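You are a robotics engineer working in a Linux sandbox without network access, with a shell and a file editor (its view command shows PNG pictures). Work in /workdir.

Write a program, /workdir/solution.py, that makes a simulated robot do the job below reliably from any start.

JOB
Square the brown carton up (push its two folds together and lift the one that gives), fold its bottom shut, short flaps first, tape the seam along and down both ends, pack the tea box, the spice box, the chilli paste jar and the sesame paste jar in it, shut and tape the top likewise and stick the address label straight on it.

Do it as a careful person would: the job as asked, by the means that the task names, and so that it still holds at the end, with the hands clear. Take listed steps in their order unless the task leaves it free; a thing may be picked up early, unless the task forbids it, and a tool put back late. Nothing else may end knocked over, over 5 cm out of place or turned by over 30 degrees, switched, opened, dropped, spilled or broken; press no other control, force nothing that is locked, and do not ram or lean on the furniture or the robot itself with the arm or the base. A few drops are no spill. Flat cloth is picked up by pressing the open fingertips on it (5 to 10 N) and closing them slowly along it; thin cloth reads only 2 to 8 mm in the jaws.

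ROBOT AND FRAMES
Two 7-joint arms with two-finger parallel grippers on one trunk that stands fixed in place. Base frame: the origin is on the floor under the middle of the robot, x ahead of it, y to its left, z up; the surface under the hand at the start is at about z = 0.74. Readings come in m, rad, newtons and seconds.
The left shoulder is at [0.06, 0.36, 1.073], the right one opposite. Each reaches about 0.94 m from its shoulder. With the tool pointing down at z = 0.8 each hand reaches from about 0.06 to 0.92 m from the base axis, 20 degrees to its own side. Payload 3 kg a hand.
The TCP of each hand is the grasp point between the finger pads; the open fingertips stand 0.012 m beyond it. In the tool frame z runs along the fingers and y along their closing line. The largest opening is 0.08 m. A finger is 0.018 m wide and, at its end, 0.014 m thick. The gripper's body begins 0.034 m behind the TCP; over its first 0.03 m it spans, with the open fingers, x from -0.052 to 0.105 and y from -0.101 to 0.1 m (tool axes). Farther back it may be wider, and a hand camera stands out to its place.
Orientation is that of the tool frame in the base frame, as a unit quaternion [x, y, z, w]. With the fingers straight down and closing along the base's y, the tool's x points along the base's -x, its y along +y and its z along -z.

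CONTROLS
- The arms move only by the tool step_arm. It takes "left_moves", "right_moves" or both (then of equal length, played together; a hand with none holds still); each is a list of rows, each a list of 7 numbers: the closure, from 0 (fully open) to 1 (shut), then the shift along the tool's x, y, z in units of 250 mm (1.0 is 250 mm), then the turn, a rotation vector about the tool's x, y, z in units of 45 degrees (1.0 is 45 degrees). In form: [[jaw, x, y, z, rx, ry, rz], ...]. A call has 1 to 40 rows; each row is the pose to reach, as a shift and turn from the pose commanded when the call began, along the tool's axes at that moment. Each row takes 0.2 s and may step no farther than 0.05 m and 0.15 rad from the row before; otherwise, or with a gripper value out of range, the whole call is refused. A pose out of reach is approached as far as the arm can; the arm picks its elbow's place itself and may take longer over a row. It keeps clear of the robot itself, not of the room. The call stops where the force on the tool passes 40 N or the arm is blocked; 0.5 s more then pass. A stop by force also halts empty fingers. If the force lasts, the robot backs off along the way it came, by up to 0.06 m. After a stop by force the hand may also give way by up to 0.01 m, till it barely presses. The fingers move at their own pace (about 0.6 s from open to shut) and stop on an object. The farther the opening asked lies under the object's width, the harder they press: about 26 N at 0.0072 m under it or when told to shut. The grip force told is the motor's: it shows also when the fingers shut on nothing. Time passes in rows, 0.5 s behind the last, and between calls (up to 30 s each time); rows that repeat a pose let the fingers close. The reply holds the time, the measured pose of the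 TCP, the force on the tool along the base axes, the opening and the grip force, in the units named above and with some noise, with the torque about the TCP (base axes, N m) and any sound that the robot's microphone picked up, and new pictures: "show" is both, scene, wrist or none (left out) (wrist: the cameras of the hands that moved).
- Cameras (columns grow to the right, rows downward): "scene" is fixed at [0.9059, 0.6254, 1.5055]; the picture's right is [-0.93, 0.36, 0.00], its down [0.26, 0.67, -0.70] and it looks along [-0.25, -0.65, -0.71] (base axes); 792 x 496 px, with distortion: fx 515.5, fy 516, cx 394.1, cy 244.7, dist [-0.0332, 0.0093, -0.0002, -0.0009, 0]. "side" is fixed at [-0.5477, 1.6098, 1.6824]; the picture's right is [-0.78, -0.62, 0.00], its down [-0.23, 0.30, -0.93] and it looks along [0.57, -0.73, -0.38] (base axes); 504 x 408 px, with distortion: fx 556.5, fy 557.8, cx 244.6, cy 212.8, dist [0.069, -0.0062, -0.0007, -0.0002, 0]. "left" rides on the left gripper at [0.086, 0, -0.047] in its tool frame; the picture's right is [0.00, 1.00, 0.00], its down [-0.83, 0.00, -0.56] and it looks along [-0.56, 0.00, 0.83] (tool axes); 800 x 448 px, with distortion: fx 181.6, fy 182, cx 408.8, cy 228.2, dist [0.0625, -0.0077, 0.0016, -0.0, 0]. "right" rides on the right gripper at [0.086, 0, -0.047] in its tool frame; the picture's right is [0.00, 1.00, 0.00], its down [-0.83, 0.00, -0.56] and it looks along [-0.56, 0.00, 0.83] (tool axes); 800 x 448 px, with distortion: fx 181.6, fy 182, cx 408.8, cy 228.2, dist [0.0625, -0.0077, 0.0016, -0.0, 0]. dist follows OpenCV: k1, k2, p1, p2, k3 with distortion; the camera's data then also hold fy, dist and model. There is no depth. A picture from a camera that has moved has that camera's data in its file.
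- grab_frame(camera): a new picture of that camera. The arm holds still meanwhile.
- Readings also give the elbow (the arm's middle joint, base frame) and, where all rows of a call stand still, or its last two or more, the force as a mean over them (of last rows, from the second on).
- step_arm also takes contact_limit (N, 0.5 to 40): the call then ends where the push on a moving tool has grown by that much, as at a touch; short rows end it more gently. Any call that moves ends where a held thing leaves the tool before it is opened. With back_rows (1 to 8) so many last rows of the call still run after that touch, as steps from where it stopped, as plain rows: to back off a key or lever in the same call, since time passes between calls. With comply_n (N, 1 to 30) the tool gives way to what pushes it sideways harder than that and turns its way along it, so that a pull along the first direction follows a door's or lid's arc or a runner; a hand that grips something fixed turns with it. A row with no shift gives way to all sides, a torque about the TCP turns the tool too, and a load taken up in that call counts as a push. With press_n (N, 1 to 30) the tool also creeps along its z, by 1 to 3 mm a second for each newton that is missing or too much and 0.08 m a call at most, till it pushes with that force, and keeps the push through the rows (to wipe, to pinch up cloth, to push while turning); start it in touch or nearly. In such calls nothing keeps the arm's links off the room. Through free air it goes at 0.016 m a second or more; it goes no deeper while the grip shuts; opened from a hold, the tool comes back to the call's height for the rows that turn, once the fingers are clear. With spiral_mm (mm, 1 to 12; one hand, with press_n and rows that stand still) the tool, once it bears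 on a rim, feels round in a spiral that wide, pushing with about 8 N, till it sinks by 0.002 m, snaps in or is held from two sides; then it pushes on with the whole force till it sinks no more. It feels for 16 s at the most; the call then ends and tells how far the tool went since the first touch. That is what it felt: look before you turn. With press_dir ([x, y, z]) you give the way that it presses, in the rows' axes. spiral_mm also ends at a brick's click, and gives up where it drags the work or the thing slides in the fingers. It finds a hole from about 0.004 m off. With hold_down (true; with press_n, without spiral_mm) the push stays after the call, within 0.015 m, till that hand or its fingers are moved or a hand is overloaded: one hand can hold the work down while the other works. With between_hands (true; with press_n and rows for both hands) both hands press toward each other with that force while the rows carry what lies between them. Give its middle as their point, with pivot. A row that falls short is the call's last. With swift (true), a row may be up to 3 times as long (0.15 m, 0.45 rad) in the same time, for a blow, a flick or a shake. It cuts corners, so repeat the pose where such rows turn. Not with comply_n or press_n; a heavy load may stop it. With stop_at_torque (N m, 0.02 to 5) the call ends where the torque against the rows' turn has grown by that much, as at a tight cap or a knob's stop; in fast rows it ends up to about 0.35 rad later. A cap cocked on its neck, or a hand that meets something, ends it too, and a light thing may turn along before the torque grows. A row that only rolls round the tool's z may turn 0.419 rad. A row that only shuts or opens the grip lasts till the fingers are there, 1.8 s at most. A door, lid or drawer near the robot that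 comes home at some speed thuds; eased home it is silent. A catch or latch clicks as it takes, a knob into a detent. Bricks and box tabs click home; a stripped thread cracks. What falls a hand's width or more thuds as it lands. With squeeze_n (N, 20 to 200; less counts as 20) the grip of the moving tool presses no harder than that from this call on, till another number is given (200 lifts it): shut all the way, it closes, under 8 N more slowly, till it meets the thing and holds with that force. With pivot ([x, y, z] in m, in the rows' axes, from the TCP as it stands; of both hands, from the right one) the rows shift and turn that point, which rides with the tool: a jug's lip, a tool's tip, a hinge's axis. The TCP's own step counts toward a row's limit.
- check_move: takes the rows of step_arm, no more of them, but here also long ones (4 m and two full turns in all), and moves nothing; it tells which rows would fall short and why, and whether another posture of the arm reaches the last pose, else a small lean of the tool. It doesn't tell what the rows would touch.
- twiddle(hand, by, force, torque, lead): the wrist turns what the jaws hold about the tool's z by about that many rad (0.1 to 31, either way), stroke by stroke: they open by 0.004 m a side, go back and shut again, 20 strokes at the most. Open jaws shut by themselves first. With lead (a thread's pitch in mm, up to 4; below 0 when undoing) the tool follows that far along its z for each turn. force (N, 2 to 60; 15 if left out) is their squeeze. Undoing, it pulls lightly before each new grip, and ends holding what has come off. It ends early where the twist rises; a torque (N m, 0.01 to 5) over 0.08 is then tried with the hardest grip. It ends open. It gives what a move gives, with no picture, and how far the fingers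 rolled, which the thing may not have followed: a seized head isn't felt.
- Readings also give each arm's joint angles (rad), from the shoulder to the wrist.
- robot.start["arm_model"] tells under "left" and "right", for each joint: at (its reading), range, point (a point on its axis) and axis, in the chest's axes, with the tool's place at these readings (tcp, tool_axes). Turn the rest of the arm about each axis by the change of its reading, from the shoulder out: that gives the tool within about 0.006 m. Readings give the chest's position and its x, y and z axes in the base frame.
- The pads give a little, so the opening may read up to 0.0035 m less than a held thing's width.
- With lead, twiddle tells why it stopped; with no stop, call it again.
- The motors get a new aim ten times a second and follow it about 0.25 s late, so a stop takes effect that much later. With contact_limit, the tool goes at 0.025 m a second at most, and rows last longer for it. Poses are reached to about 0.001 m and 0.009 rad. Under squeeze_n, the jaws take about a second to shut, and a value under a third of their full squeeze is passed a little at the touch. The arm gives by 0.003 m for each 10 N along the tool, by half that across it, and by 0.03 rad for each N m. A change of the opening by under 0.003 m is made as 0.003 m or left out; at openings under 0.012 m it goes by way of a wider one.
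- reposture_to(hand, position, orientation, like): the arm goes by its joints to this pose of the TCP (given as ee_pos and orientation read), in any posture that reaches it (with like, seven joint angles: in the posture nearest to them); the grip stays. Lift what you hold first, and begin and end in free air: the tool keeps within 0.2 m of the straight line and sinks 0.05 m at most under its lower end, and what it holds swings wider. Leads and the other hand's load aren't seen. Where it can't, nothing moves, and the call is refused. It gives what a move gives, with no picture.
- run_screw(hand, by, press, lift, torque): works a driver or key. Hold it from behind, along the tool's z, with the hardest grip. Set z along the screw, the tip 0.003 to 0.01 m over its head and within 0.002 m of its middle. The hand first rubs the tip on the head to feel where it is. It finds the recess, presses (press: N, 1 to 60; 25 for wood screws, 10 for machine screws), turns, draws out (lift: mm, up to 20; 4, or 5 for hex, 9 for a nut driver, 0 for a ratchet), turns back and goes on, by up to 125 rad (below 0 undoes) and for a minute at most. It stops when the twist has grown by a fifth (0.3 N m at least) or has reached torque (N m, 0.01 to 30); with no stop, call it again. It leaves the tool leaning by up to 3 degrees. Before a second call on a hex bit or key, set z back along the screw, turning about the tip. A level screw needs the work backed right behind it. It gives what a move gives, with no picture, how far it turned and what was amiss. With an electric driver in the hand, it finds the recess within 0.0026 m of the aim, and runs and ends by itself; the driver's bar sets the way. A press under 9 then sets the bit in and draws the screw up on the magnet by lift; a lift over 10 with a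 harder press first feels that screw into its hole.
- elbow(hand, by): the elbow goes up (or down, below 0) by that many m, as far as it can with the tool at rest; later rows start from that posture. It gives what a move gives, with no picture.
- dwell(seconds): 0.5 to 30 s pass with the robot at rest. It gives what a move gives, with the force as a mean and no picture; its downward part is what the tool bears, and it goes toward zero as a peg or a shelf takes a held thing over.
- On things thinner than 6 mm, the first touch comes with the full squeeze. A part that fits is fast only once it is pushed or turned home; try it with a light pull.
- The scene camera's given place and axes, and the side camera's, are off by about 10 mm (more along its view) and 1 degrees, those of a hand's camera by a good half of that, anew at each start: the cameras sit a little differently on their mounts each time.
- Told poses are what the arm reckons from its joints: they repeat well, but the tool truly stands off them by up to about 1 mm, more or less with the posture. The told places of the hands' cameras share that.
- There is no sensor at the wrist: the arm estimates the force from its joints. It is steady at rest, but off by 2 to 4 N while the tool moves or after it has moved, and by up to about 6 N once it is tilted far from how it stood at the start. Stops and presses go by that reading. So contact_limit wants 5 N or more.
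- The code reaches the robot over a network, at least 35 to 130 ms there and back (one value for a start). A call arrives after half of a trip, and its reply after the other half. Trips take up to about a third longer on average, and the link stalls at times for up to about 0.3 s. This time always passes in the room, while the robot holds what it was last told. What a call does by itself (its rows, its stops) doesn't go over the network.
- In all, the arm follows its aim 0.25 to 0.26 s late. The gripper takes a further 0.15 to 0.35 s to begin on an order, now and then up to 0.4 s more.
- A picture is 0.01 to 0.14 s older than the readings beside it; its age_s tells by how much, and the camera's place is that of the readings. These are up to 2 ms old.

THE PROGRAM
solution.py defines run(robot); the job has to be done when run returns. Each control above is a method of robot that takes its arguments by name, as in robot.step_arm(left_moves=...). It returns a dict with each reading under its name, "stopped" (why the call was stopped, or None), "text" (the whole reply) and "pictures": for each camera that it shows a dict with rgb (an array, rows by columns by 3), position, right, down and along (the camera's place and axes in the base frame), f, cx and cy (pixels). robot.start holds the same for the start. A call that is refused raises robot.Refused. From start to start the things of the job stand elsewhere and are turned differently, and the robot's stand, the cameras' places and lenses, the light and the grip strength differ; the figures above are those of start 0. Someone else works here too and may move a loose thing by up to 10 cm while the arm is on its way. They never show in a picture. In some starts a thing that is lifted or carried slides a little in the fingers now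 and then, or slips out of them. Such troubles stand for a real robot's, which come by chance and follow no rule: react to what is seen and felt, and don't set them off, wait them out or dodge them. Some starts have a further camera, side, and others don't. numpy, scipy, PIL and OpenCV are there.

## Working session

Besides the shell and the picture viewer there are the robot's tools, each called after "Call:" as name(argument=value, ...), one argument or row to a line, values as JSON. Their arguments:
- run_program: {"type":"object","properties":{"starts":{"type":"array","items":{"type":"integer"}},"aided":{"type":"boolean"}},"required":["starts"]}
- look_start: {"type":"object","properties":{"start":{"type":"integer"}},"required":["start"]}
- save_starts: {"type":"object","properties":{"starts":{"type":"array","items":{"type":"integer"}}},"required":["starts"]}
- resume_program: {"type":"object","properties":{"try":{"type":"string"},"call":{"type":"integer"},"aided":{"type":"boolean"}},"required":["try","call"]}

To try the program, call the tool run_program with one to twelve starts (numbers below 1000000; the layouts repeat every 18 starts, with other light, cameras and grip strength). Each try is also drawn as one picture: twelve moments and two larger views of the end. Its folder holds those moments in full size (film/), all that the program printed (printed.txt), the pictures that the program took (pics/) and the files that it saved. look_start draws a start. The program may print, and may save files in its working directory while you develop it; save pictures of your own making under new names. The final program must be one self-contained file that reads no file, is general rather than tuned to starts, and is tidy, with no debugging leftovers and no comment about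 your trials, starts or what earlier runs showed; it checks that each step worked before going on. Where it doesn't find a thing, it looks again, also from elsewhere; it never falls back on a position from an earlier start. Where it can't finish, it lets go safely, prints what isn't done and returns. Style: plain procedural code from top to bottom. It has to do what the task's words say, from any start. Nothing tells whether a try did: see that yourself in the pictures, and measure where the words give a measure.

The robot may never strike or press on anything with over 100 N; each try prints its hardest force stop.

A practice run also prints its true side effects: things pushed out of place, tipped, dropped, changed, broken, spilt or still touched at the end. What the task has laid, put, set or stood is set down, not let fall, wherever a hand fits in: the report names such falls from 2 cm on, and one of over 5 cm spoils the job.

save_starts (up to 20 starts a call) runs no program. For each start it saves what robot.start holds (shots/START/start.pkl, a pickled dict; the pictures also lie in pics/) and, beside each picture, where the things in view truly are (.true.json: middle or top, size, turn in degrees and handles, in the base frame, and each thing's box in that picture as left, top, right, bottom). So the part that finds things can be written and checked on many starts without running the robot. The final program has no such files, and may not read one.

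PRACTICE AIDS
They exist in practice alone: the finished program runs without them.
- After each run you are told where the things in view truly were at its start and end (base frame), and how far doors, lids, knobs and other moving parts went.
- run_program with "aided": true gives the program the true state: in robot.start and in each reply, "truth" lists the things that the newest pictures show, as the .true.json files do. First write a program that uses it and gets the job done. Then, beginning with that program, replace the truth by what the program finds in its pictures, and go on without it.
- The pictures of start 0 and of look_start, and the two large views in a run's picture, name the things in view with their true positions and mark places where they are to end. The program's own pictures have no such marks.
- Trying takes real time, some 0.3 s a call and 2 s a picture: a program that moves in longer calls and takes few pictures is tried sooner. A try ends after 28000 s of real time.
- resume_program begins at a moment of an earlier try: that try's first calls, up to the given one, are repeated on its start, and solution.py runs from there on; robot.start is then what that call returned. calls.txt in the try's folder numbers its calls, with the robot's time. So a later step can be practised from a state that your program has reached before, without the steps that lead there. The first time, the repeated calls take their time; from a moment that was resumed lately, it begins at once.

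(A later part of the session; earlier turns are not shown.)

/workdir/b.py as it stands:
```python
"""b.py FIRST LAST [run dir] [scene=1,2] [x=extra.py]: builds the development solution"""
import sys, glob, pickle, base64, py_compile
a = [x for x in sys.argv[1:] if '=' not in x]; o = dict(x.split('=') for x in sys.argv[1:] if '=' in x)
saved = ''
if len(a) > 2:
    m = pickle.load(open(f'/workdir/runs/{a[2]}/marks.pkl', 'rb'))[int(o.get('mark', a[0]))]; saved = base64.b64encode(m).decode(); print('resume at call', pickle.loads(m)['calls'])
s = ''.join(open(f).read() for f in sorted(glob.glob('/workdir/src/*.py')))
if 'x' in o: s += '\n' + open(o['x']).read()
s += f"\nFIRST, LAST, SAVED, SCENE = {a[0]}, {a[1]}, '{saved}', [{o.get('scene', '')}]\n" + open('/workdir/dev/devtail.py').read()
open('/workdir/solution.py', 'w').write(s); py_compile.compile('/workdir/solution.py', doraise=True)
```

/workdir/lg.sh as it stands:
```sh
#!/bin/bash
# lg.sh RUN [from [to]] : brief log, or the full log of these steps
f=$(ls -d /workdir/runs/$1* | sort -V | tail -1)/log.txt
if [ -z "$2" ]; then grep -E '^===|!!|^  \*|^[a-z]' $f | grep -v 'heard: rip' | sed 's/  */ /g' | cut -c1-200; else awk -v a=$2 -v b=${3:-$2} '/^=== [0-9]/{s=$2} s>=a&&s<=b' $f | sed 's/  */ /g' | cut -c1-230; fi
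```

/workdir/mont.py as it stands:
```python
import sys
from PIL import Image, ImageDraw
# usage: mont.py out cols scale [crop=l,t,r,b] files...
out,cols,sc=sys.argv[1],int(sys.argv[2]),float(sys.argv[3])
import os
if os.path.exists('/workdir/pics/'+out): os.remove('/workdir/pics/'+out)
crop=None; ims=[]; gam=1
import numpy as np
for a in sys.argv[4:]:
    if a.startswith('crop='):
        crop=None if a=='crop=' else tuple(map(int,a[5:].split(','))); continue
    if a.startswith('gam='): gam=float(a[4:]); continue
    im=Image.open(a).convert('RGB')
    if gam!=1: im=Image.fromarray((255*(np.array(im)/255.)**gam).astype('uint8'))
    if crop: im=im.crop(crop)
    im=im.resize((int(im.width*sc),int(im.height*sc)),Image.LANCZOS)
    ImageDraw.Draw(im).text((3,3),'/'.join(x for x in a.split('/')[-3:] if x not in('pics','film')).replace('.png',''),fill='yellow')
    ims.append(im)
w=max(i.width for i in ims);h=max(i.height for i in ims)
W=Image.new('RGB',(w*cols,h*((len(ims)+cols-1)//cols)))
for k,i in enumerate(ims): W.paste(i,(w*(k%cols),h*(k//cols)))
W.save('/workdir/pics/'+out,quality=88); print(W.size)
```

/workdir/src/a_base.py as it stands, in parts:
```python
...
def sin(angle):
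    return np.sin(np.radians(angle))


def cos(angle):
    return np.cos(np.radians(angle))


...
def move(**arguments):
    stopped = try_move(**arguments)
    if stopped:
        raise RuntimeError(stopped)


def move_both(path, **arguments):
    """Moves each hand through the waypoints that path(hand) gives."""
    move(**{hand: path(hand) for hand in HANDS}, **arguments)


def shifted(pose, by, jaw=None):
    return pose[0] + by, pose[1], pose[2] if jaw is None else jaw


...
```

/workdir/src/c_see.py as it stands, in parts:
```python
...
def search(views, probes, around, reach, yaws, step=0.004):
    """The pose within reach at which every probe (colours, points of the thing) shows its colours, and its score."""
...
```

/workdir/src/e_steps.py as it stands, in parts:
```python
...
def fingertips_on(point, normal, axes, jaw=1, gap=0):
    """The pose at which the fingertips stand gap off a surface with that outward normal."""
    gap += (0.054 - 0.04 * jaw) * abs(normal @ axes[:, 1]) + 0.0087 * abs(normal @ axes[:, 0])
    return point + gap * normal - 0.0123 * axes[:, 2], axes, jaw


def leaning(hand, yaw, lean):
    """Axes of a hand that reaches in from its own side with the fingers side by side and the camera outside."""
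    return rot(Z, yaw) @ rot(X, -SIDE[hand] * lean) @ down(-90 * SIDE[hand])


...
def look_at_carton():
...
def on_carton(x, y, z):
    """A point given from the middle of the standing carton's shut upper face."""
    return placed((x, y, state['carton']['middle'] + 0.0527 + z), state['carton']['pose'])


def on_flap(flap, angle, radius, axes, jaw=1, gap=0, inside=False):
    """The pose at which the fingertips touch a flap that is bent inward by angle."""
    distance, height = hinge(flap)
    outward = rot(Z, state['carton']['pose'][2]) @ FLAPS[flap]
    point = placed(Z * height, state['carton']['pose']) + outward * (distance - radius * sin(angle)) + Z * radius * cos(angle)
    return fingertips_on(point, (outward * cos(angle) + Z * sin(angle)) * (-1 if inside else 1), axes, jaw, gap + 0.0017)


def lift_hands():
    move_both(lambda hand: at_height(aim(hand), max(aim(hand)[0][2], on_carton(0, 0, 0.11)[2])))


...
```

View /workdir/pics/a.jpg

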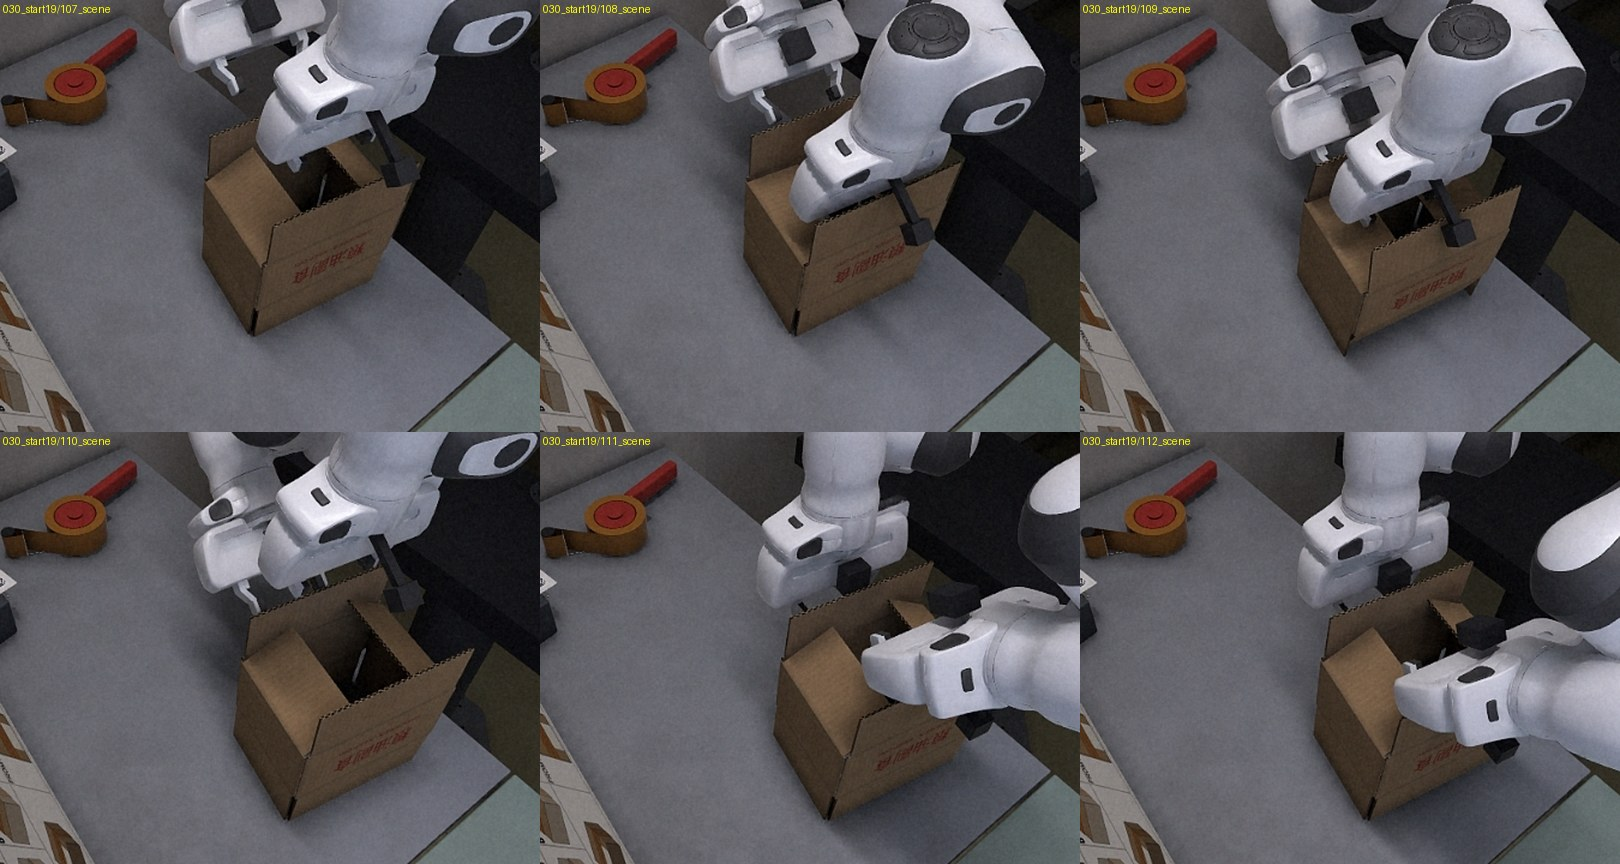

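```bash
cd /workdir && for r in 014 015 016; do echo "--- $r"; awk '/^def run/{p++} /^_run/{exit} p' runs/${r}_*/solution.py | cut -c1-240 | head -26; cat runs/${r}_*/log.txt | cut -c1-200 | head -24; done
```

```text
--- 014
def run(robot):
    begin(robot)
    c = V(.6, .08, TABLE + .126)
    def lg(a, r=.06, gap=0, t=42):
        return dict(left=on_flap(c + V(.0765,.002,.051), -X, a, r, rot(X,-t) @ down(-90), gap=gap), right=on_flap(c + V(-.0765,-.002,.051), X, a, r, rot(X,t) @ down(90), gap=gap))
    w = lg(0, gap=.02)
    go(left=(w['left'][0] + V(0,.1,.1), w['left'][1]), right=(w['right'][0] + V(0,-.1,.1), w['right'][1])); qs()
    go(**lg(0, .12, .02)); 
    go(**w); qs()
    for A in (10, 20, 30, 45, 60):
        r = cs(go(**lg(A), v=.03, show='scene', hold=3))
        if r['stopped']: break
    cs(go(**w, show='scene'))

[1] l: [ 712  190 1086] e[ 0 -1  0] a0 F[ 2  0 -1] w0 r: [ 487  -30 1086] e[-1  0  0] a0 F[-2  0 -2] w0  
      q [-0.65  0.5   0.9   1.69  0.39  1.04 -1.6 ] [ 0.14 -0.17  0.37  2.33  1.    0.85 -1.72]
[2] l: [ 712   90 1045] e[ 0  0 -1] a0 F[2 1 0] w0 r: [ 486   70 1046] e[-2  0  0] a0 F[-2 -1  0] w0  
[3] l: [712  90 985] e[ 0 -1 -1] a0 F[2 0 0] w0 r: [486  70 987] e[-2  0  1] a1 F[-2 -1 -2] w0  
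      q [-0.43  0.68  0.84  1.72  0.32  0.76 -1.55] [ 0.25  0.18  0.5   2.22  1.1   0.51 -1.78]
[4] l: [689  97 992] e[7 6 4] a1 F[22  4  3] w0 r: [510  70 989] e[-8  1  1] a0 F[-23  -6   3] w0  
      C[0.523, 0.081, 0.866] y-88.0 t90 I[0.6, 0.083, 0.911] fbf=4 bbf=4 rbf=52 lbf=53 ltf=0 ftf=1 btf=1 rtf=1 bw=90 rw=90 lw=90
[5] l: [688 104 994] e[17 14  5] a1 F[ 4  0 -2] w0 r: [513  71 991] e[-15   1   3] a0 F[-4  0  0] w0 stopped in row 3 (left hand): the force on the tool passed its limit a 
      C[0.524, 0.08, 0.866] y-84.0 t90 I[0.601, 0.087, 0.911] fbf=4 bbf=4 rbf=52 lbf=53 ftf=0 ltf=0 btf=1 rtf=1 bw=90 rw=90 lw=90
[6] l: [712  89 985] e[ 0 -1 -1] a0 F[ 2  0 -1] w0 r: [488  70 985] e[ 0  0 -1] a0 F[ 0  2 -3] w0  
      C[0.524, 0.08, 0.866] y-84.0 t90 I[0.601, 0.087, 0.911] bbf=1 fbf=1 rbf=52 lbf=52 ftf=0 ltf=0 btf=1 rtf=1 rw=88 lw=88 bw=92
--- 015
def run(robot):
    begin(robot)
    c = V(.6, .08, TABLE + .126)
    def sh(a, r=.04, gap=0):
        t = np.interp(a, [90, 125], [42, 32]); r = np.interp(a, [90, 135], [.04, .032])
        return dict(left=on_flap(c + V(0,.1065,.047), -Y, a, r, rot(X,-t) @ down(0), gap=gap), right=on_flap(c + V(0,-.1065,.047), Y, a, r, rot(X,t) @ down(0), gap=gap))
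    for A in (120, 135):
        cs(go(**seq([sh(a) for a in np.linspace(30, A, 10)]), v=.05, show='scene', hold=3))
        cs(go(**seq([sh(a, gap=.003) for a in np.linspace(A, 40, 6)]), v=.1, show='scene'))
    go(left=(P('left') + V(0,.15,.15),), right=(P('right') + V(0,-.05,.15),))
    # turn by a pinch on the near long flap
    g = lambda a, dz=0, j=1: (c + rot(Z, a) @ V(-.0765, 0, .126 - .015 + dz), down(90 + a), j)
    go(right=[g(0, .05, .5), g(0, 0, .5)])
    cs(go(right=g(0), hold=4, show='scene', squeeze_n=30))
    cs(go(right=[g(a, .001) for a in range(6, 91, 6)], show='scene')); qs()
    cs(go(right=[g(90, 0, .5)] * 4 + [g(90, .05, .5)], show='scene'))
    def lg(a, r=.05, gap=0, t=30):
        return dict(left=on_flap(c + V(0,.0765,.051), -Y, a, r, rot(X,-t) @ down(-90), gap=gap, jaw=.3), right=on_flap(c + V(0,-.0765,.051), Y, a, r, rot(X,t) @ down(90), gap=gap, jaw=.3))
    go(**seq([lg(0, .12, .02), lg(0, .055, .02)]))
    for A in (10, 25, 45, 60):
        r = cs(go(**lg(A), v=.03, show='scene', hold=2))
        if r['stopped']: break

[1] l: [601 157 922] e[1 1 4] a1 F[3 2 9] w0 r: [601   4 922] e[1 0 4] a0 F[-2 -1  7] w0  
      C[0.524, 0.08, 0.866] y-89.0 t90 I[0.601, 0.081, 0.911] bbf=0 rbf=110 lbf=112 fbf=2 ltf=0 ftf=0 rtf=1 btf=1 lw=88 rw=88 bw=92
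[2] l: [601 174 958] e[1 0 1] a0 F[ 2 -1 -1] w0 r: [601 -14 956] e[ 1  0 -1] a0 F[-1  1 -4] w0  
      C[0.523, 0.079, 0.866] y-89.0 t90 I[0.6, 0.08, 0.911] bbf=0 fbf=1 rbf=57 lbf=58 ltf=0 rtf=1 btf=1 ftf=1 rw=88 lw=88 bw=92
[3] l: [601 159 914] e[1 0 3] a0 F[ 1 -1  8] w0 r: [600   2 914] e[0 1 2] a0 F[-1  2  4] w0  
      C[0.523, 0.078, 0.866] y-89.0 t90 I[0.6, 0.079, 0.911] bbf=0 rbf=126 lbf=130 fbf=2 ltf=0 btf=0 rtf=1 ftf=1 lw=89 rw=89 bw=91
[4] l: [600 175 957] e[0 1 0] a0 F[ 1 -1 -1] w0 r: [600 -13 957] e[0 1 0] a0 F[-1 -1 -2] w0  
      C[0.523, 0.076, 0.866] y-89.0 t90 I[0.599, 0.078, 0.911] bbf=0 fbf=2 rbf=66 lbf=69 ltf=0 btf=0 rtf=1 ftf=1 lw=89 rw=89 bw=91
[5] l: [ 600  325 1107] e[0 1 0] a0 F[ 3  0 -2] w0 r: [ 600  -64 1106] e[ 0  1 -1] a0 F[-1  1 -1] w0  
[6] r: [523  80 977] e[0 1 0] a0 F[-2  1  0] w40  
[7] r: [524  80 977] e[0 0 0] a0 F[-2  0  0] w3  
      C[0.524, 0.076, 0.866] y-90.0 t90 I[0.6, 0.077, 0.911] fbf=-0 bbf=0 rbf=66 lbf=69 ltf=0 btf=0 ftf=1 rtf=1 lw=87 rw=87 bw=93
[8] r: [600   4 978] e[0 0 0] a0 F[-2  1 -1] w3  
      C[0.604, 0.003, 0.867] y0.0 t90 I[0.604, 0.08, 0.912] fbf=-0 bbf=0 rbf=66 lbf=69 ltf=0 btf=0 ftf=1 rtf=1 lw=87 rw=87 bw=93
      q [-0.82  0.02  0.66  2.03  0.74  1.32 -0.43] [ 0.07  0.48  0.6   1.76 -0.31  1.01 -2.36]
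[9] r: [ 600    3 1027] e[0 0 0] a0 F[ 0 -1 -1] w40  
      C[0.604, 0.003, 0.866] y0.0 t90 I[0.604, 0.079, 0.911] fbf=-0 bbf=0 rbf=66 lbf=69 ltf=0 btf=0 ftf=1 rtf=1 lw=87 rw=87 bw=93
[10] l: [600 192 983] e[0 0 0] a0 F[3 0 0] w56 r: [600 -32 982] e[0 0 0] a0 F[-1  1 -2] w56  
[11] l: [602 167 980] e[2 5 1] a0 F[ 1 11  2] w56 r: [602  -6 979] e[ 2 -3  0] a0 F[  0 -10   1] w56  
      C[0.604, 0.003, 0.866] y0.0 t90 I[0.604, 0.08, 0.911] bbf=6 rbf=66 lbf=69 fbf=7 btf=0 ltf=0 ftf=1 rtf=1 bw=90 lw=90 rw=90
[12] l: [606 167 980] e[ 6 19  4] a1 F[1 4 0] w56 r: [607  -6 978] e[  7 -18   2] a1 F[ 0 -5 -1] w56 stopped in row 5 (right hand): the force on the tool passed its limit  
      C[0.604, 0.003, 0.866] y0.0 t90 I[0.604, 0.08, 0.911] bbf=6 rbf=66 lbf=69 fbf=7 ltf=0 ftf=1 btf=1 rtf=1 bw=90 rw=90 lw=90
--- 016
def run(robot):
    begin(robot)
    c = V(.604, .079, TABLE + .126)
    T = V(0, 0, .0123)
    RL = rot(X, -12) @ down(-90)
    lg = lambda s, a, r, gap=0, t=55, dx=0: on_flap(c + V(dx, s * .0765, .051), -s * Y, a, r, rot(X, -s * t) @ down(-90 * s), gap=gap)
    go(right=[(P('right') + V(0, -.1, .02), lg(-1, 0, .07)[1], 1), lg(-1, 0, .069, .02)], squeeze_n=200)
    hp = c + V(0, .01, .047)
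    go(left=at(hp - RL[:, 2] * .11, RL, T, 0))
    cs(go(left=at(hp, RL, T, 0), v=.06, show='both', hold=2))
    rr = lambda a: np.interp(a, [0, 45, 90], [.069, .055, .05])
    for A in ([0, 5, 10], [15, 20, 30], [40, 50, 60], [70, 80, 90]):
        r = cs(go(right=[lg(-1, a, rr(a)) for a in A], v=.05, show='scene', hold=2))
        if r['stopped']: return
    go(left=[at(hp - RL[:, 2] * .11, RL, T, 0), lg(1, 0, .13, .02), lg(1, 0, .069, .02)])
    for A in ([0, 5, 10, 15, 20, 30], [40, 50, 60, 70, 80, 90]):
        r = cs(go(left=[lg(1, a, rr(a)) for a in A], v=.05, show='scene', hold=2))
        if r['stopped']: return
    cs(go(left=[lg(1, a, .05, .005) for a in (70, 50, 30)] + [lg(1, 0, .15)], right=[lg(-1, a, .05, .005) for a in (70, 50, 30)] + [lg(-1, 0, .15)], v=.1, show='scene'))
    G = rot(Z, -5); g = V(.678, -.526, .769) + G @ V(-.05, -.017, 0)
    go(right=[(g + V(0, 0, .2), down(-5), 0), (g + V(0, 0, .05), None, .3)])
    others(go(right=(g,), v=.06, show='both')); ft('right')
    go(right=(g, None, 1), hold=5); ft('right')
    others(go(right=(g + V(0, 0, .1),), v=.06, show='both', hold=4)); ft('right')

[1] r: [604 -33 993] e[0 1 0] a0 F[-1  0 -2] w0  
[2] l: [ 604  115 1032] e[0 1 0] a0 F[0 2 1] w80  
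[3] l: [605  91 926] e[1 0 1] a0 F[3 0 5] w80  
      C[0.606, 0.0, 0.866] y0.0 t90 I[0.606, 0.077, 0.911] fbf=-0 bbf=-0 lbf=92 rbf=92 btf=0 ltf=0 ftf=1 rtf=1 lw=87 rw=87 bw=93
[4] r: [605  -3 990] e[ 1 -1  0] a0 F[-1 -3 -2] w0  
      C[0.606, 0.001, 0.867] y0.0 t90 I[0.606, 0.078, 0.911] bbf=-0 fbf=9 lbf=93 rbf=93 ltf=0 btf=1 ftf=1 rtf=1 lw=87 rw=87 bw=93
[5] r: [605  18 978] e[ 1 -2  1] a0 F[-2 -5  0] w0  
      C[0.608, 0.011, 0.867] y1.0 t90 I[0.607, 0.088, 0.911] fbf=21 bbf=4 rbf=92 lbf=93 ltf=0 ftf=1 rtf=1 btf=5 lw=87 rw=87 bw=93
[6] r: [605  36 959] e[1 0 3] a0 F[2 0 6] w0  
      C[0.608, 0.008, 0.866] y1.0 t90 I[0.607, 0.085, 0.911] bbf=3 fbf=52 lbf=92 rbf=92 ltf=0 rtf=1 btf=3 ftf=4 lw=87 rw=87 bw=93
[7] r: [605  43 940] e[1 1 7] a0 F[-2  0 13] w0  
      C[0.608, 0.007, 0.866] y1.0 t90 I[0.607, 0.084, 0.911] bbf=2 fbf=80 lbf=93 rbf=93 ltf=0 rtf=1 btf=2 ftf=4 lw=87 rw=87 bw=93
[8] l: [604 193 993] e[0 0 0] a0 F[2 0 1] w20  
[9] l: [604 138 978] e[1 1 1] a0 F[ 1  3 -1] w0  
      C[0.608, -0.017, 0.863] y1.0 t84 I[0.607, 0.055, 0.915] bbf=6 fbf=90 lbf=90 rbf=90 btf=-1 ltf=0 rtf=1 ftf=13 lw=87 rw=87 bw=93
[10] l: [605 117 933] e[1 2 0] a0 F[1 4 0] w0  
      C[0.61, -0.046, 0.864] y1.0 t83 I[0.608, 0.024, 0.918] bbf=2 fbf=82 rbf=89 lbf=90 btf=-1 rtf=1 ftf=8 lw=87 rw=87 bw=93
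[11] l: [ 604  172 1074] e[0 0 0] a0 F[ 3 -1 -2] w0 r: [ 604  -14 1073] e[ 0  0 -1] a0 F[-2  1 -3] w0  
      C[0.609, -0.057, 0.866] y0.0 t90 I[0.608, 0.02, 0.911] bbf=2 fbf=49 rbf=85 lbf=89 btf=-1 ltf=0 ftf=1 rtf=1 lw=88 rw=88 bw=92
[12] r: [ 629 -538  820] e[2 0 1] a0 F[ 0 -1  1] w56  
[13] r: [ 629 -538  769] e[3 0 0] a0 F[-1  1 -1] w56  
      {'name': 'red tape gun', 'centre': [0.678, -0.526, 0.769], 'size': [0.307, 0.125, 0.058], 'yaw': -5.0, 'tilt': 0, 'foot_top_z': [0.74, 0.798], 'handles': [[0.583, -0.534, 0.769]]}
      {'name': 'label feeder', 'centre': [0.917, -0.428, 0.777], 'size': [0.12, 0.118, 0.075], 'yaw': -74.0, 'tilt': 0, 'foot_top_z': [0.74, 0.815]}
      FT [-1.1, 0.7, -1.1] [-0.15, -0.15, -0.01] 0.2 0.0557
```

```bash
cd /workdir && cat > ed.py <<'E'
import re
def setfn(name, text, p='src/e_steps.py'):
    p = '/workdir/' + p; s = open(p).read()
    m = re.search(r'^def ' + name + r'\(.*?(?=\n\n\n|\Z)', s, re.S | re.M); assert m, name
    open(p, 'w').write(s[:m.start()] + text.strip('\n') + (s[m.end():] or '\n'))
def rep(a, b, p='src/e_steps.py'):
    p = '/workdir/' + p; s = open(p).read(); assert s.count(a) == 1, (s.count(a), a)
    open(p, 'w').write(s.replace(a, b))
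E
python3 - <<'E'
from ed import *
setfn('fold_long_flaps', '''
def fold_long_flaps():
    """Holds both short flaps flat with the left hand and folds the long flaps over them, the right one first.

    A long flap is started by its top edge, pressing down, as a push from the side would slide the carton away.
    """
    carton = look_at_carton()
    yaw = carton['pose'][2]

    def push(hand, angle, gap=0, beyond=0):
        lean = np.interp(angle, (5, 45), (35, 55))
        radius = beyond + np.interp(angle, (carton['flaps'][hand], 14, 35, 90), (0.075, 0.072, 0.07, 0.045))
        return on_flap(hand, angle, radius, leaning(hand, yaw, lean), jaw=0, gap=gap - 0.0087 * max(0, cos(angle + lean)))

    def sweep(hand):
        return [push(hand, angle) for angle in np.linspace(carton['flaps'][hand], 95, 18)]

    def ready(hand, beyond=0):
        return push(hand, carton['flaps'][hand], 0.025, beyond)

    press = fingertips_on(on_carton(0.033 * sin(carton['skew']), 0.033, -0.007), Z, leaning('left', yaw, 3), 0)
    move(left=shifted(press, Z * 0.1), right=ready('right', 0.04))
    move(left=press, right=ready('right'), speed=0.06)
    for k in range(0, 18, 3): move(right=sweep('right')[k:k + 3], speed=0.05, hold=2)
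    move(left=[shifted(press, Z * 0.11), shifted(press, Z * 0.11 + Y * 0.05), ready('left', 0.04), ready('left')], speed=0.12)
    for k in range(0, 18, 3): move(left=sweep('left')[k:k + 3], speed=0.05, hold=2)
    move_both(lambda hand: [on_flap(hand, angle, 0.045, leaning(hand, yaw, 55), 0, 0.003) for angle in range(80, 20, -10)], speed=0.1)
    lift_hands()
    carton['flaps'].update(left=47, right=47, far=85, near=85)
''')
E
python3 b.py 7 9 029_start19 scene=7
```

```text
resume at call 78
```

Call:
resume_program(
  try="029_start19",
  call=78,
  aided=true,
)

```text
start 19: the program ran to its end; ended at 333 s after 55 calls; force stops 0; side effects: none; picture: runs/031_start19/film.png
truly, at the start (base frame, m): brown carton middle [0.618, -0.026, 0.742], turned -105.0 degrees; tea box middle [0.678, 0.196, 0.777], turned -18.0 degrees; brown carton inside top [0.575, -0.015, 0.818], turned -105.0 degrees; spice box middle [0.817, 0.13, 0.775], turned -100.0 degrees; chilli paste jar middle [0.463, 0.158, 0.777], turned 2.0 degrees; sesame paste jar middle [0.793, -0.057, 0.773], turned -4.0 degrees; address label middle [0.855, -0.383, 0.815], turned -80.0 degrees; brown carton back top flap middle [0.666, -0.193, 0.751], turned to 0.0 degrees (shut 90.0, open 0.0); red tape gun middle [0.59, -0.48, 0.769], turned 15.0 degrees; brown carton back wall middle [0.58, -0.171, 0.751], turned to 178.0 degrees (shut 90.0, open 0.0); brown carton left bottom flap middle [0.544, 0.025, 0.748], turned to 0.0 degrees (shut 90.0, open 0.0); brown carton right bottom flap middle [0.49, -0.179, 0.744], turned to -0.0 degrees (shut 90.0, open 0.0); brown carton back bottom flap middle [0.494, -0.148, 0.751], turned to 0.0 degrees (shut 90.0, open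 0.0); brown carton front bottom flap middle [0.532, -0.003, 0.742], turned to 0.0 degrees (shut 90.0, open 0.0); brown carton left wall middle [0.626, 0.003, 0.748], turned to 2.0 degrees (shut 90.0, open 0.0); label feeder middle [0.88, -0.379, 0.777], turned -80.0 degrees
truly, at the end (base frame, m): brown carton middle [0.546, -0.045, 0.795], turned 170.0 degrees; tea box middle [0.482, 0.676, 0.777], turned -90.0 degrees; spice box middle [0.581, 0.57, 0.775], turned -90.0 degrees; chilli paste jar middle [0.581, 0.674, 0.777], turned -90.0 degrees; sesame paste jar middle [0.48, 0.568, 0.773], turned -42.0 degrees; address label middle [0.855, -0.383, 0.815], turned -80.0 degrees; brown carton back top flap middle [0.573, 0.106, 0.885], turned to 0.7 degrees (shut 90.0, open 0.0); brown carton front top flap middle [0.547, -0.045, 0.884], turned to 0.8 degrees (shut 90.0, open 0.0); brown carton left top flap middle [0.665, 0.012, 0.88], turned to 0.0 degrees (shut 90.0, open 0.0); brown carton right top flap middle [0.455, 0.049, 0.88], turned to 0.0 degrees (shut 90.0, open 0.0); brown carton back wall middle [0.573, 0.106, 0.796], turned to 90.2 degrees (shut 90.0, open 0.0); brown carton right wall middle [0.455, 0.05, 0.795], turned to 89.8 degrees (shut 90.0, open 0.0); brown carton left wall middle [0.665, 0.012, 0.795], turned to 89.8 degrees (shut 90.0, open 0.0); brown carton back bottom flap middle [0.566, 0.069, 0.743], turned to 87.7 degrees (shut 90.0, open 0.0); brown carton front bottom flap middle [0.553, -0.007, 0.743], turned to 87.7 degrees (shut 90.0, open 0.0); brown carton right bottom flap middle [0.492, 0.043, 0.748], turned to 89.5 degrees (shut 90.0, open 0.0)
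truly, parts that move: brown carton back top flap turns from 90 (shut) to 0 (open) degrees: 0 at the start, -0.1 to 4.3 on the way, 0.7 at the end; brown carton back wall turns from 90 (shut) to 0 (open) degrees: 178 at the start, 90.1 to 178 on the way, 90.2 at the end; brown carton left bottom flap turns from 90 (shut) to 0 (open) degrees: 0 at the start, 0 to 90.9 on the way, 89.5 at the end; brown carton right bottom flap turns from 90 (shut) to 0 (open) degrees: -0 at the start, -0 to 91 on the way, 89.5 at the end; brown carton back bottom flap turns from 90 (shut) to 0 (open) degrees: 0 at the start, 0 to 90.3 on the way, 87.7 at the end; brown carton front bottom flap turns from 90 (shut) to 0 (open) degrees: 0 at the start, 0 to 90.3 on the way, 87.7 at the end; brown carton left wall turns from 90 (shut) to 0 (open) degrees: 2 at the start, 2 to 89.9 on the way, 89.8 at the end; brown carton right wall turns from 90 (shut) to 0 (open) degrees: 87.6 at the start, 87.6 to 89.9 on the way, 89.8 at the end
```

```bash
cd /workdir && ./lg.sh 031 7 9
```

```text
=== 7 fold the bottom's long flaps t=197.6
[79] l:541,179,1116 F0,6,-2 w80 r:540,-120,1116 F-0,-1,1 w80 |C548,-45,866 y-10 t90 I561,31,911 w88 b:1/0/58/61 t:1/0/./.
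 * carton True 563,31 y-10.1 sk2.1 -0/1/38/57 (98 -0) true 561,31,911 y-10 t 88 b:1/0/58/61 t:1/0/./.
[80] l:569,65,1025 F-0,3,-1 w80 r:544,-75,1042 F-2,-1,1 w80 |C548,-45,866 y-10 t90 I561,31,911 w88 b:1/0/58/61 t:1/0/./.
[81] l:570,65,926 e-1,1,2 F1,2,4 w80 r:544,-75,1002 F-1,-1,-1 w80 |C547,-44,866 y-9 t90 w88 b:1/0/91/91 t:./0/0/0
[82] r:551,-39,999 F-1,-5,3 w80 |C548,-43,866 y-9 t90 w88 b:13/0/91/91 t:./1/0/0
[83] r:554,-22,991 e0,-1,3 F-2,-4,6 w80 |C548,-43,866 y-9 t90 w88 b:28/0/91/91 t:./2/0/0
[84] r:557,-11,974 e1,-1,2 F-2,-2,6 w80 |C548,-43,866 y-9 t90 w88 b:44/0/91/91 t:./1/0/0
[85] r:557,-7,959 e1,-0,3 F-1,-1,5 w80 |C548,-44,866 y-9 t90 w88 b:60/0/91/91 t:./1/0/0
[86] r:557,-7,944 e1,0,2 F-1,1,5 w80 |C548,-45,866 y-9 t90 w88 b:76/0/91/91 t:2/0/./0
[87] r:556,-9,933 e1,-0,3 F-2,-1,9 w80 |C548,-44,866 y-9 t90 w88 b:90/0/91/91 t:2/1/./0
[88] l:582,141,1002 F2,5,-1 w80 r:557,-10,933 e1,-0,3 F-2,-1,9 w80 |C548,-44,866 y-9 t90 I560,32,911 w88 b:90/0/90/90 t:2/././0
[89] l:576,103,1000 e0,1,2 F3,6,6 w80 r:556,-10,933 e1,-0,3 F-2,-1,9 w80 |C547,-49,866 y-9 t90 I559,27,911 w88 b:90/7/90/90 t:5/././0
[90] l:573,86,993 e1,1,4 F2,6,11 w80 r:556,-10,932 e1,-0,3 F-2,-1,8 w80 |C547,-52,866 y-9 t90 w88 b:90/21/90/90 t:8/./0/0
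[91] l:571,75,976 e1,2,3 F3,5,9 w80 r:556,-10,932 e1,-0,3 F-2,-1,8 w80 |C547,-51,866 y-9 t90 w88 b:90/36/90/90 t:7/./0/0
[92] l:570,69,960 e0,-0,3 F3,4,7 w80 r:556,-10,933 e1,-0,3 F-2,-1,9 w80 |C547,-47,866 y-9 t90 w88 b:90/57/90/90 t:4/-0/./0
[93] l:569,68,944 e-0,-1,2 F2,1,5 w80 r:556,-10,933 e1,-0,3 F-2,-1,9 w80 |C548,-41,866 y-9 t90 I561,34,911 w88 b:90/77/90/90 t:-1/4/./.
[94] l:570,71,932 e-0,-0,3 F2,5,9 w80 r:556,-10,933 e1,-0,3 F-2,-1,9 w80 |C547,-47,866 y-9 t90 I560,29,911 w88 b:90/90/90/90 t:3/0/./.
[95] l:574,99,965 F3,2,-1 w80 r:551,-37,965 F-1,-2,-1 w80 |C548,-46,866 y-9 t90 w88 b:53/45/88/88 t:2/0/0/.
[96] l:575,100,1028 F0,2,-2 w80 r:551,-37,1028 F-1,-2,-2 w80 |C548,-46,866 y-9 t90 w88 b:53/45/88/88 t:2/0/0/.
=== 8 tape the bottom t=233.2
[97] l:543,182,1116 F3,1,1 w80 r:543,-119,1116 F-1,-1,0 w80 |C548,-46,866 y-9 t90 w88 b:53/45/88/88 t:2/0/0/.
 * carton True 562,29 y-9.5 sk1.7 45/54/82/80 (93 1) true 560,29,911 y-9 t 88 b:53/45/88/88 t:2/0/0/.
[98] r:520,-515,909 F-0,0,-2 w80 |C548,-46,866 y-9 t90 w88 b:53/45/88/88 t:2/0/0/0
 * gun 590,-479 15.1 (88 90) true 590,-480,769 y15 t0 
[99] r:546,-508,820 F-0,1,0 w48 
[100] r:546,-507,770 F-2,-1,-0 w48 
[101] r:546,-508,770 F-2,-1,2 w22 
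[102] r:546,-508,919 F0,1,-6 w22 
[103] l:614,223,1179 F2,4,-2 w80 r:624,-57,1210 e-1,-1,2 F-2,-3,-5 w22 
[104] l:614,223,1178 F1,3,-0 w80 r:638,16,1204 e-0,-0,2 F-2,-1,-7 w22 
[105] l:615,223,1178 F0,2,-1 w80 r:638,16,1204 e-0,-0,2 F-2,-1,-7 w22 |C548,-46,866 y-9 t90 w88 b:53/45/88/88 t:2/0/./0
[106] l:467,136,1159 F1,1,1 w80 r:637,16,1204 e-0,-0,2 F-2,-1,-7 w22 |C548,-46,866 y-9 t90 w88 b:53/45/88/88 t:2/0/0/0
gun in hand [ -8. 6. -1.1 -13.7 -3.8 -2.7] 0.52
[107] l:492,41,1011 F1,1,0 w65 r:693,9,1162 F-2,-2,-7 w22 
[108] l:491,40,935 e0,-1,3 F0,1,11 w65 r:710,6,1067 e1,-0,2 F-0,-3,-6 w22 !!heard: rip 
[109] l:490,41,934 e-1,-0,2 F-2,2,11 w65 r:693,8,1067 e2,-0,2 F5,-2,-6 w23 !!heard: rip |C542,-41,866 y-7 t90 I551,35,911 w90 b:86/86/90/90 t:1/1/0/0
[110] l:491,40,934 e-0,-0,2 F-2,2,9 w65 r:645,17,1125 e0,-0,2 F-3,-3,-8 w22 !!heard: rip, rip |C542,-41,866 y-7 t90 w90 b:87/87/90/90 t:1/1/0/0
[111] l:575,111,937 F3,5,-0 w60 r:645,17,1126 e-0,0,2 F-2,-4,-9 w22 
[112] l:575,111,901 e0,0,4 F-2,2,15 w62 r:644,17,1126 e-1,0,2 F-2,-3,-9 w22 |C542,-42,866 y-7 t90 w90 b:87/87/90/90 t:2/0/0/0
[113] l:575,111,901 e0,1,4 F-2,4,16 w62 r:415,55,1127 e-0,0,2 F-2,-2,-8 w22 !!heard: snap, rip, rip |C542,-42,866 y-7 t90 I551,34,911 w90 b:87/88/90/90 t:2/1/0/0
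[114] l:575,111,901 e0,1,4 F-1,3,14 w62 r:270,79,1016 F-1,-3,-6 w22 |C542,-42,866 y-7 t90 I551,34,911 w90 b:87/88/90/90 t:1/1/0/0
[115] l:575,111,901 e0,1,4 F-1,2,14 w62 r:269,79,961 e-1,-0,2 F-1,-2,-5 w22 |C542,-42,866 y-7 t90 I551,34,911 w90 b:87/88/90/90 t:1/1/0/0
[116] l:576,111,901 e1,1,4 F-0,2,14 w62 r:370,63,1054 e-1,0,3 F-4,-2,-5 w22 |C543,-42,866 y-7 t90 I552,34,911 w90 b:87/88/90/90 t:1/1/0/0
[117] l:576,111,901 e1,1,4 F-0,2,14 w62 r:318,72,1153 e-1,0,3 F-1,-3,-7 w22 
[118] l:576,191,1017 F3,4,-2 w60 r:318,71,1152 e-0,0,3 F-2,-3,-7 w22 
[119] r:429,-98,1170 F-2,-3,-7 w22 !!heard: snap 
[120] r:539,-515,817 F-0,0,-5 w22 
[121] r:540,-516,776 e0,0,8 F-2,-2,14 w22 
[122] r:540,-516,818 F-0,2,-2 w48 
[123] r:540,-515,1039 F1,1,-0 w48 
=== 9 turn the carton over t=306.7
[124] l:542,180,1116 F1,2,-1 w80 r:541,-121,1118 e-0,0,2 F1,-0,0 w80 |C543,-42,866 y-7 t90 I552,34,911 w90 b:87/88/90/90 t:1/1/./.
[125] reposture_to l:542,179,1115 F1,4,1 w80 
[126] reposture_to r:541,-120,1118 F-0,-1,-1 w80 
 * carton True 551,35 y-6.6 sk0.1 79/80/82/83 (95 -0) true 552,34,911 y-7 t 90 b:87/88/90/90 t:1/1/./.
[127] l:565,157,979 F3,4,-1 w65 r:537,-88,978 F-2,-4,-4 w64 
[128] l:564,142,860 F5,3,-0 w65 r:539,-73,860 F-1,-3,-2 w64 
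[129] l:562,126,859 e1,4,0 F6,15,-1 w65 r:541,-57,859 e-0,-4,0 F-2,-12,0 w64 
[130] l:570,123,903 e1,5,-0 F5,14,-1 w65 r:542,-58,903 e0,-4,-1 F-2,-12,-4 w64 
[131] l:576,121,884 e1,4,-0 F5,10,-3 w65 r:545,-60,883 e0,-4,-1 F-3,-12,-3 w64 
[132] l:577,121,806 e1,5,2 F6,14,4 w65 r:545,-60,805 e-0,-3,1 F-6,-12,4 w64 
[133] l:581,151,993 F3,3,-1 w65 r:539,-91,994 F-1,-3,-3 w64 
=== END 332.6
```

```bash
cd /workdir && ls runs/031_start19/pics | grep png | tr '\n' ' '; python3 mont.py a.jpg 2 1 $(ls runs/031_start19/pics/*left.png | sed -n 3,5p) $(ls runs/031_start19/pics/*right.png | tail -1);  python3 mont.py b.jpg 4 0.9 crop=280,0,730,400 $(ls runs/031_start19/pics/*scene.png | tail -7)
```

```text
106_left.png 106_right.png 107_scene.png 108_scene.png 109_scene.png 110_scene.png 111_scene.png 112_scene.png 113_scene.png 114_scene.png 115_scene.png 116_scene.png 117_scene.png 118_scene.png 119_scene.png 120_scene.png 121_scene.png 122_scene.png 123_scene.png 124_left.png 124_right.png 125_right.png 133_left.png 134_left.png 138_scene.png 139_scene.png 141_scene.png 142_scene.png 143_scene.png 144_scene.png 145_scene.png 154_left.png 154_right.png (1600, 896)
(1620, 720)
```

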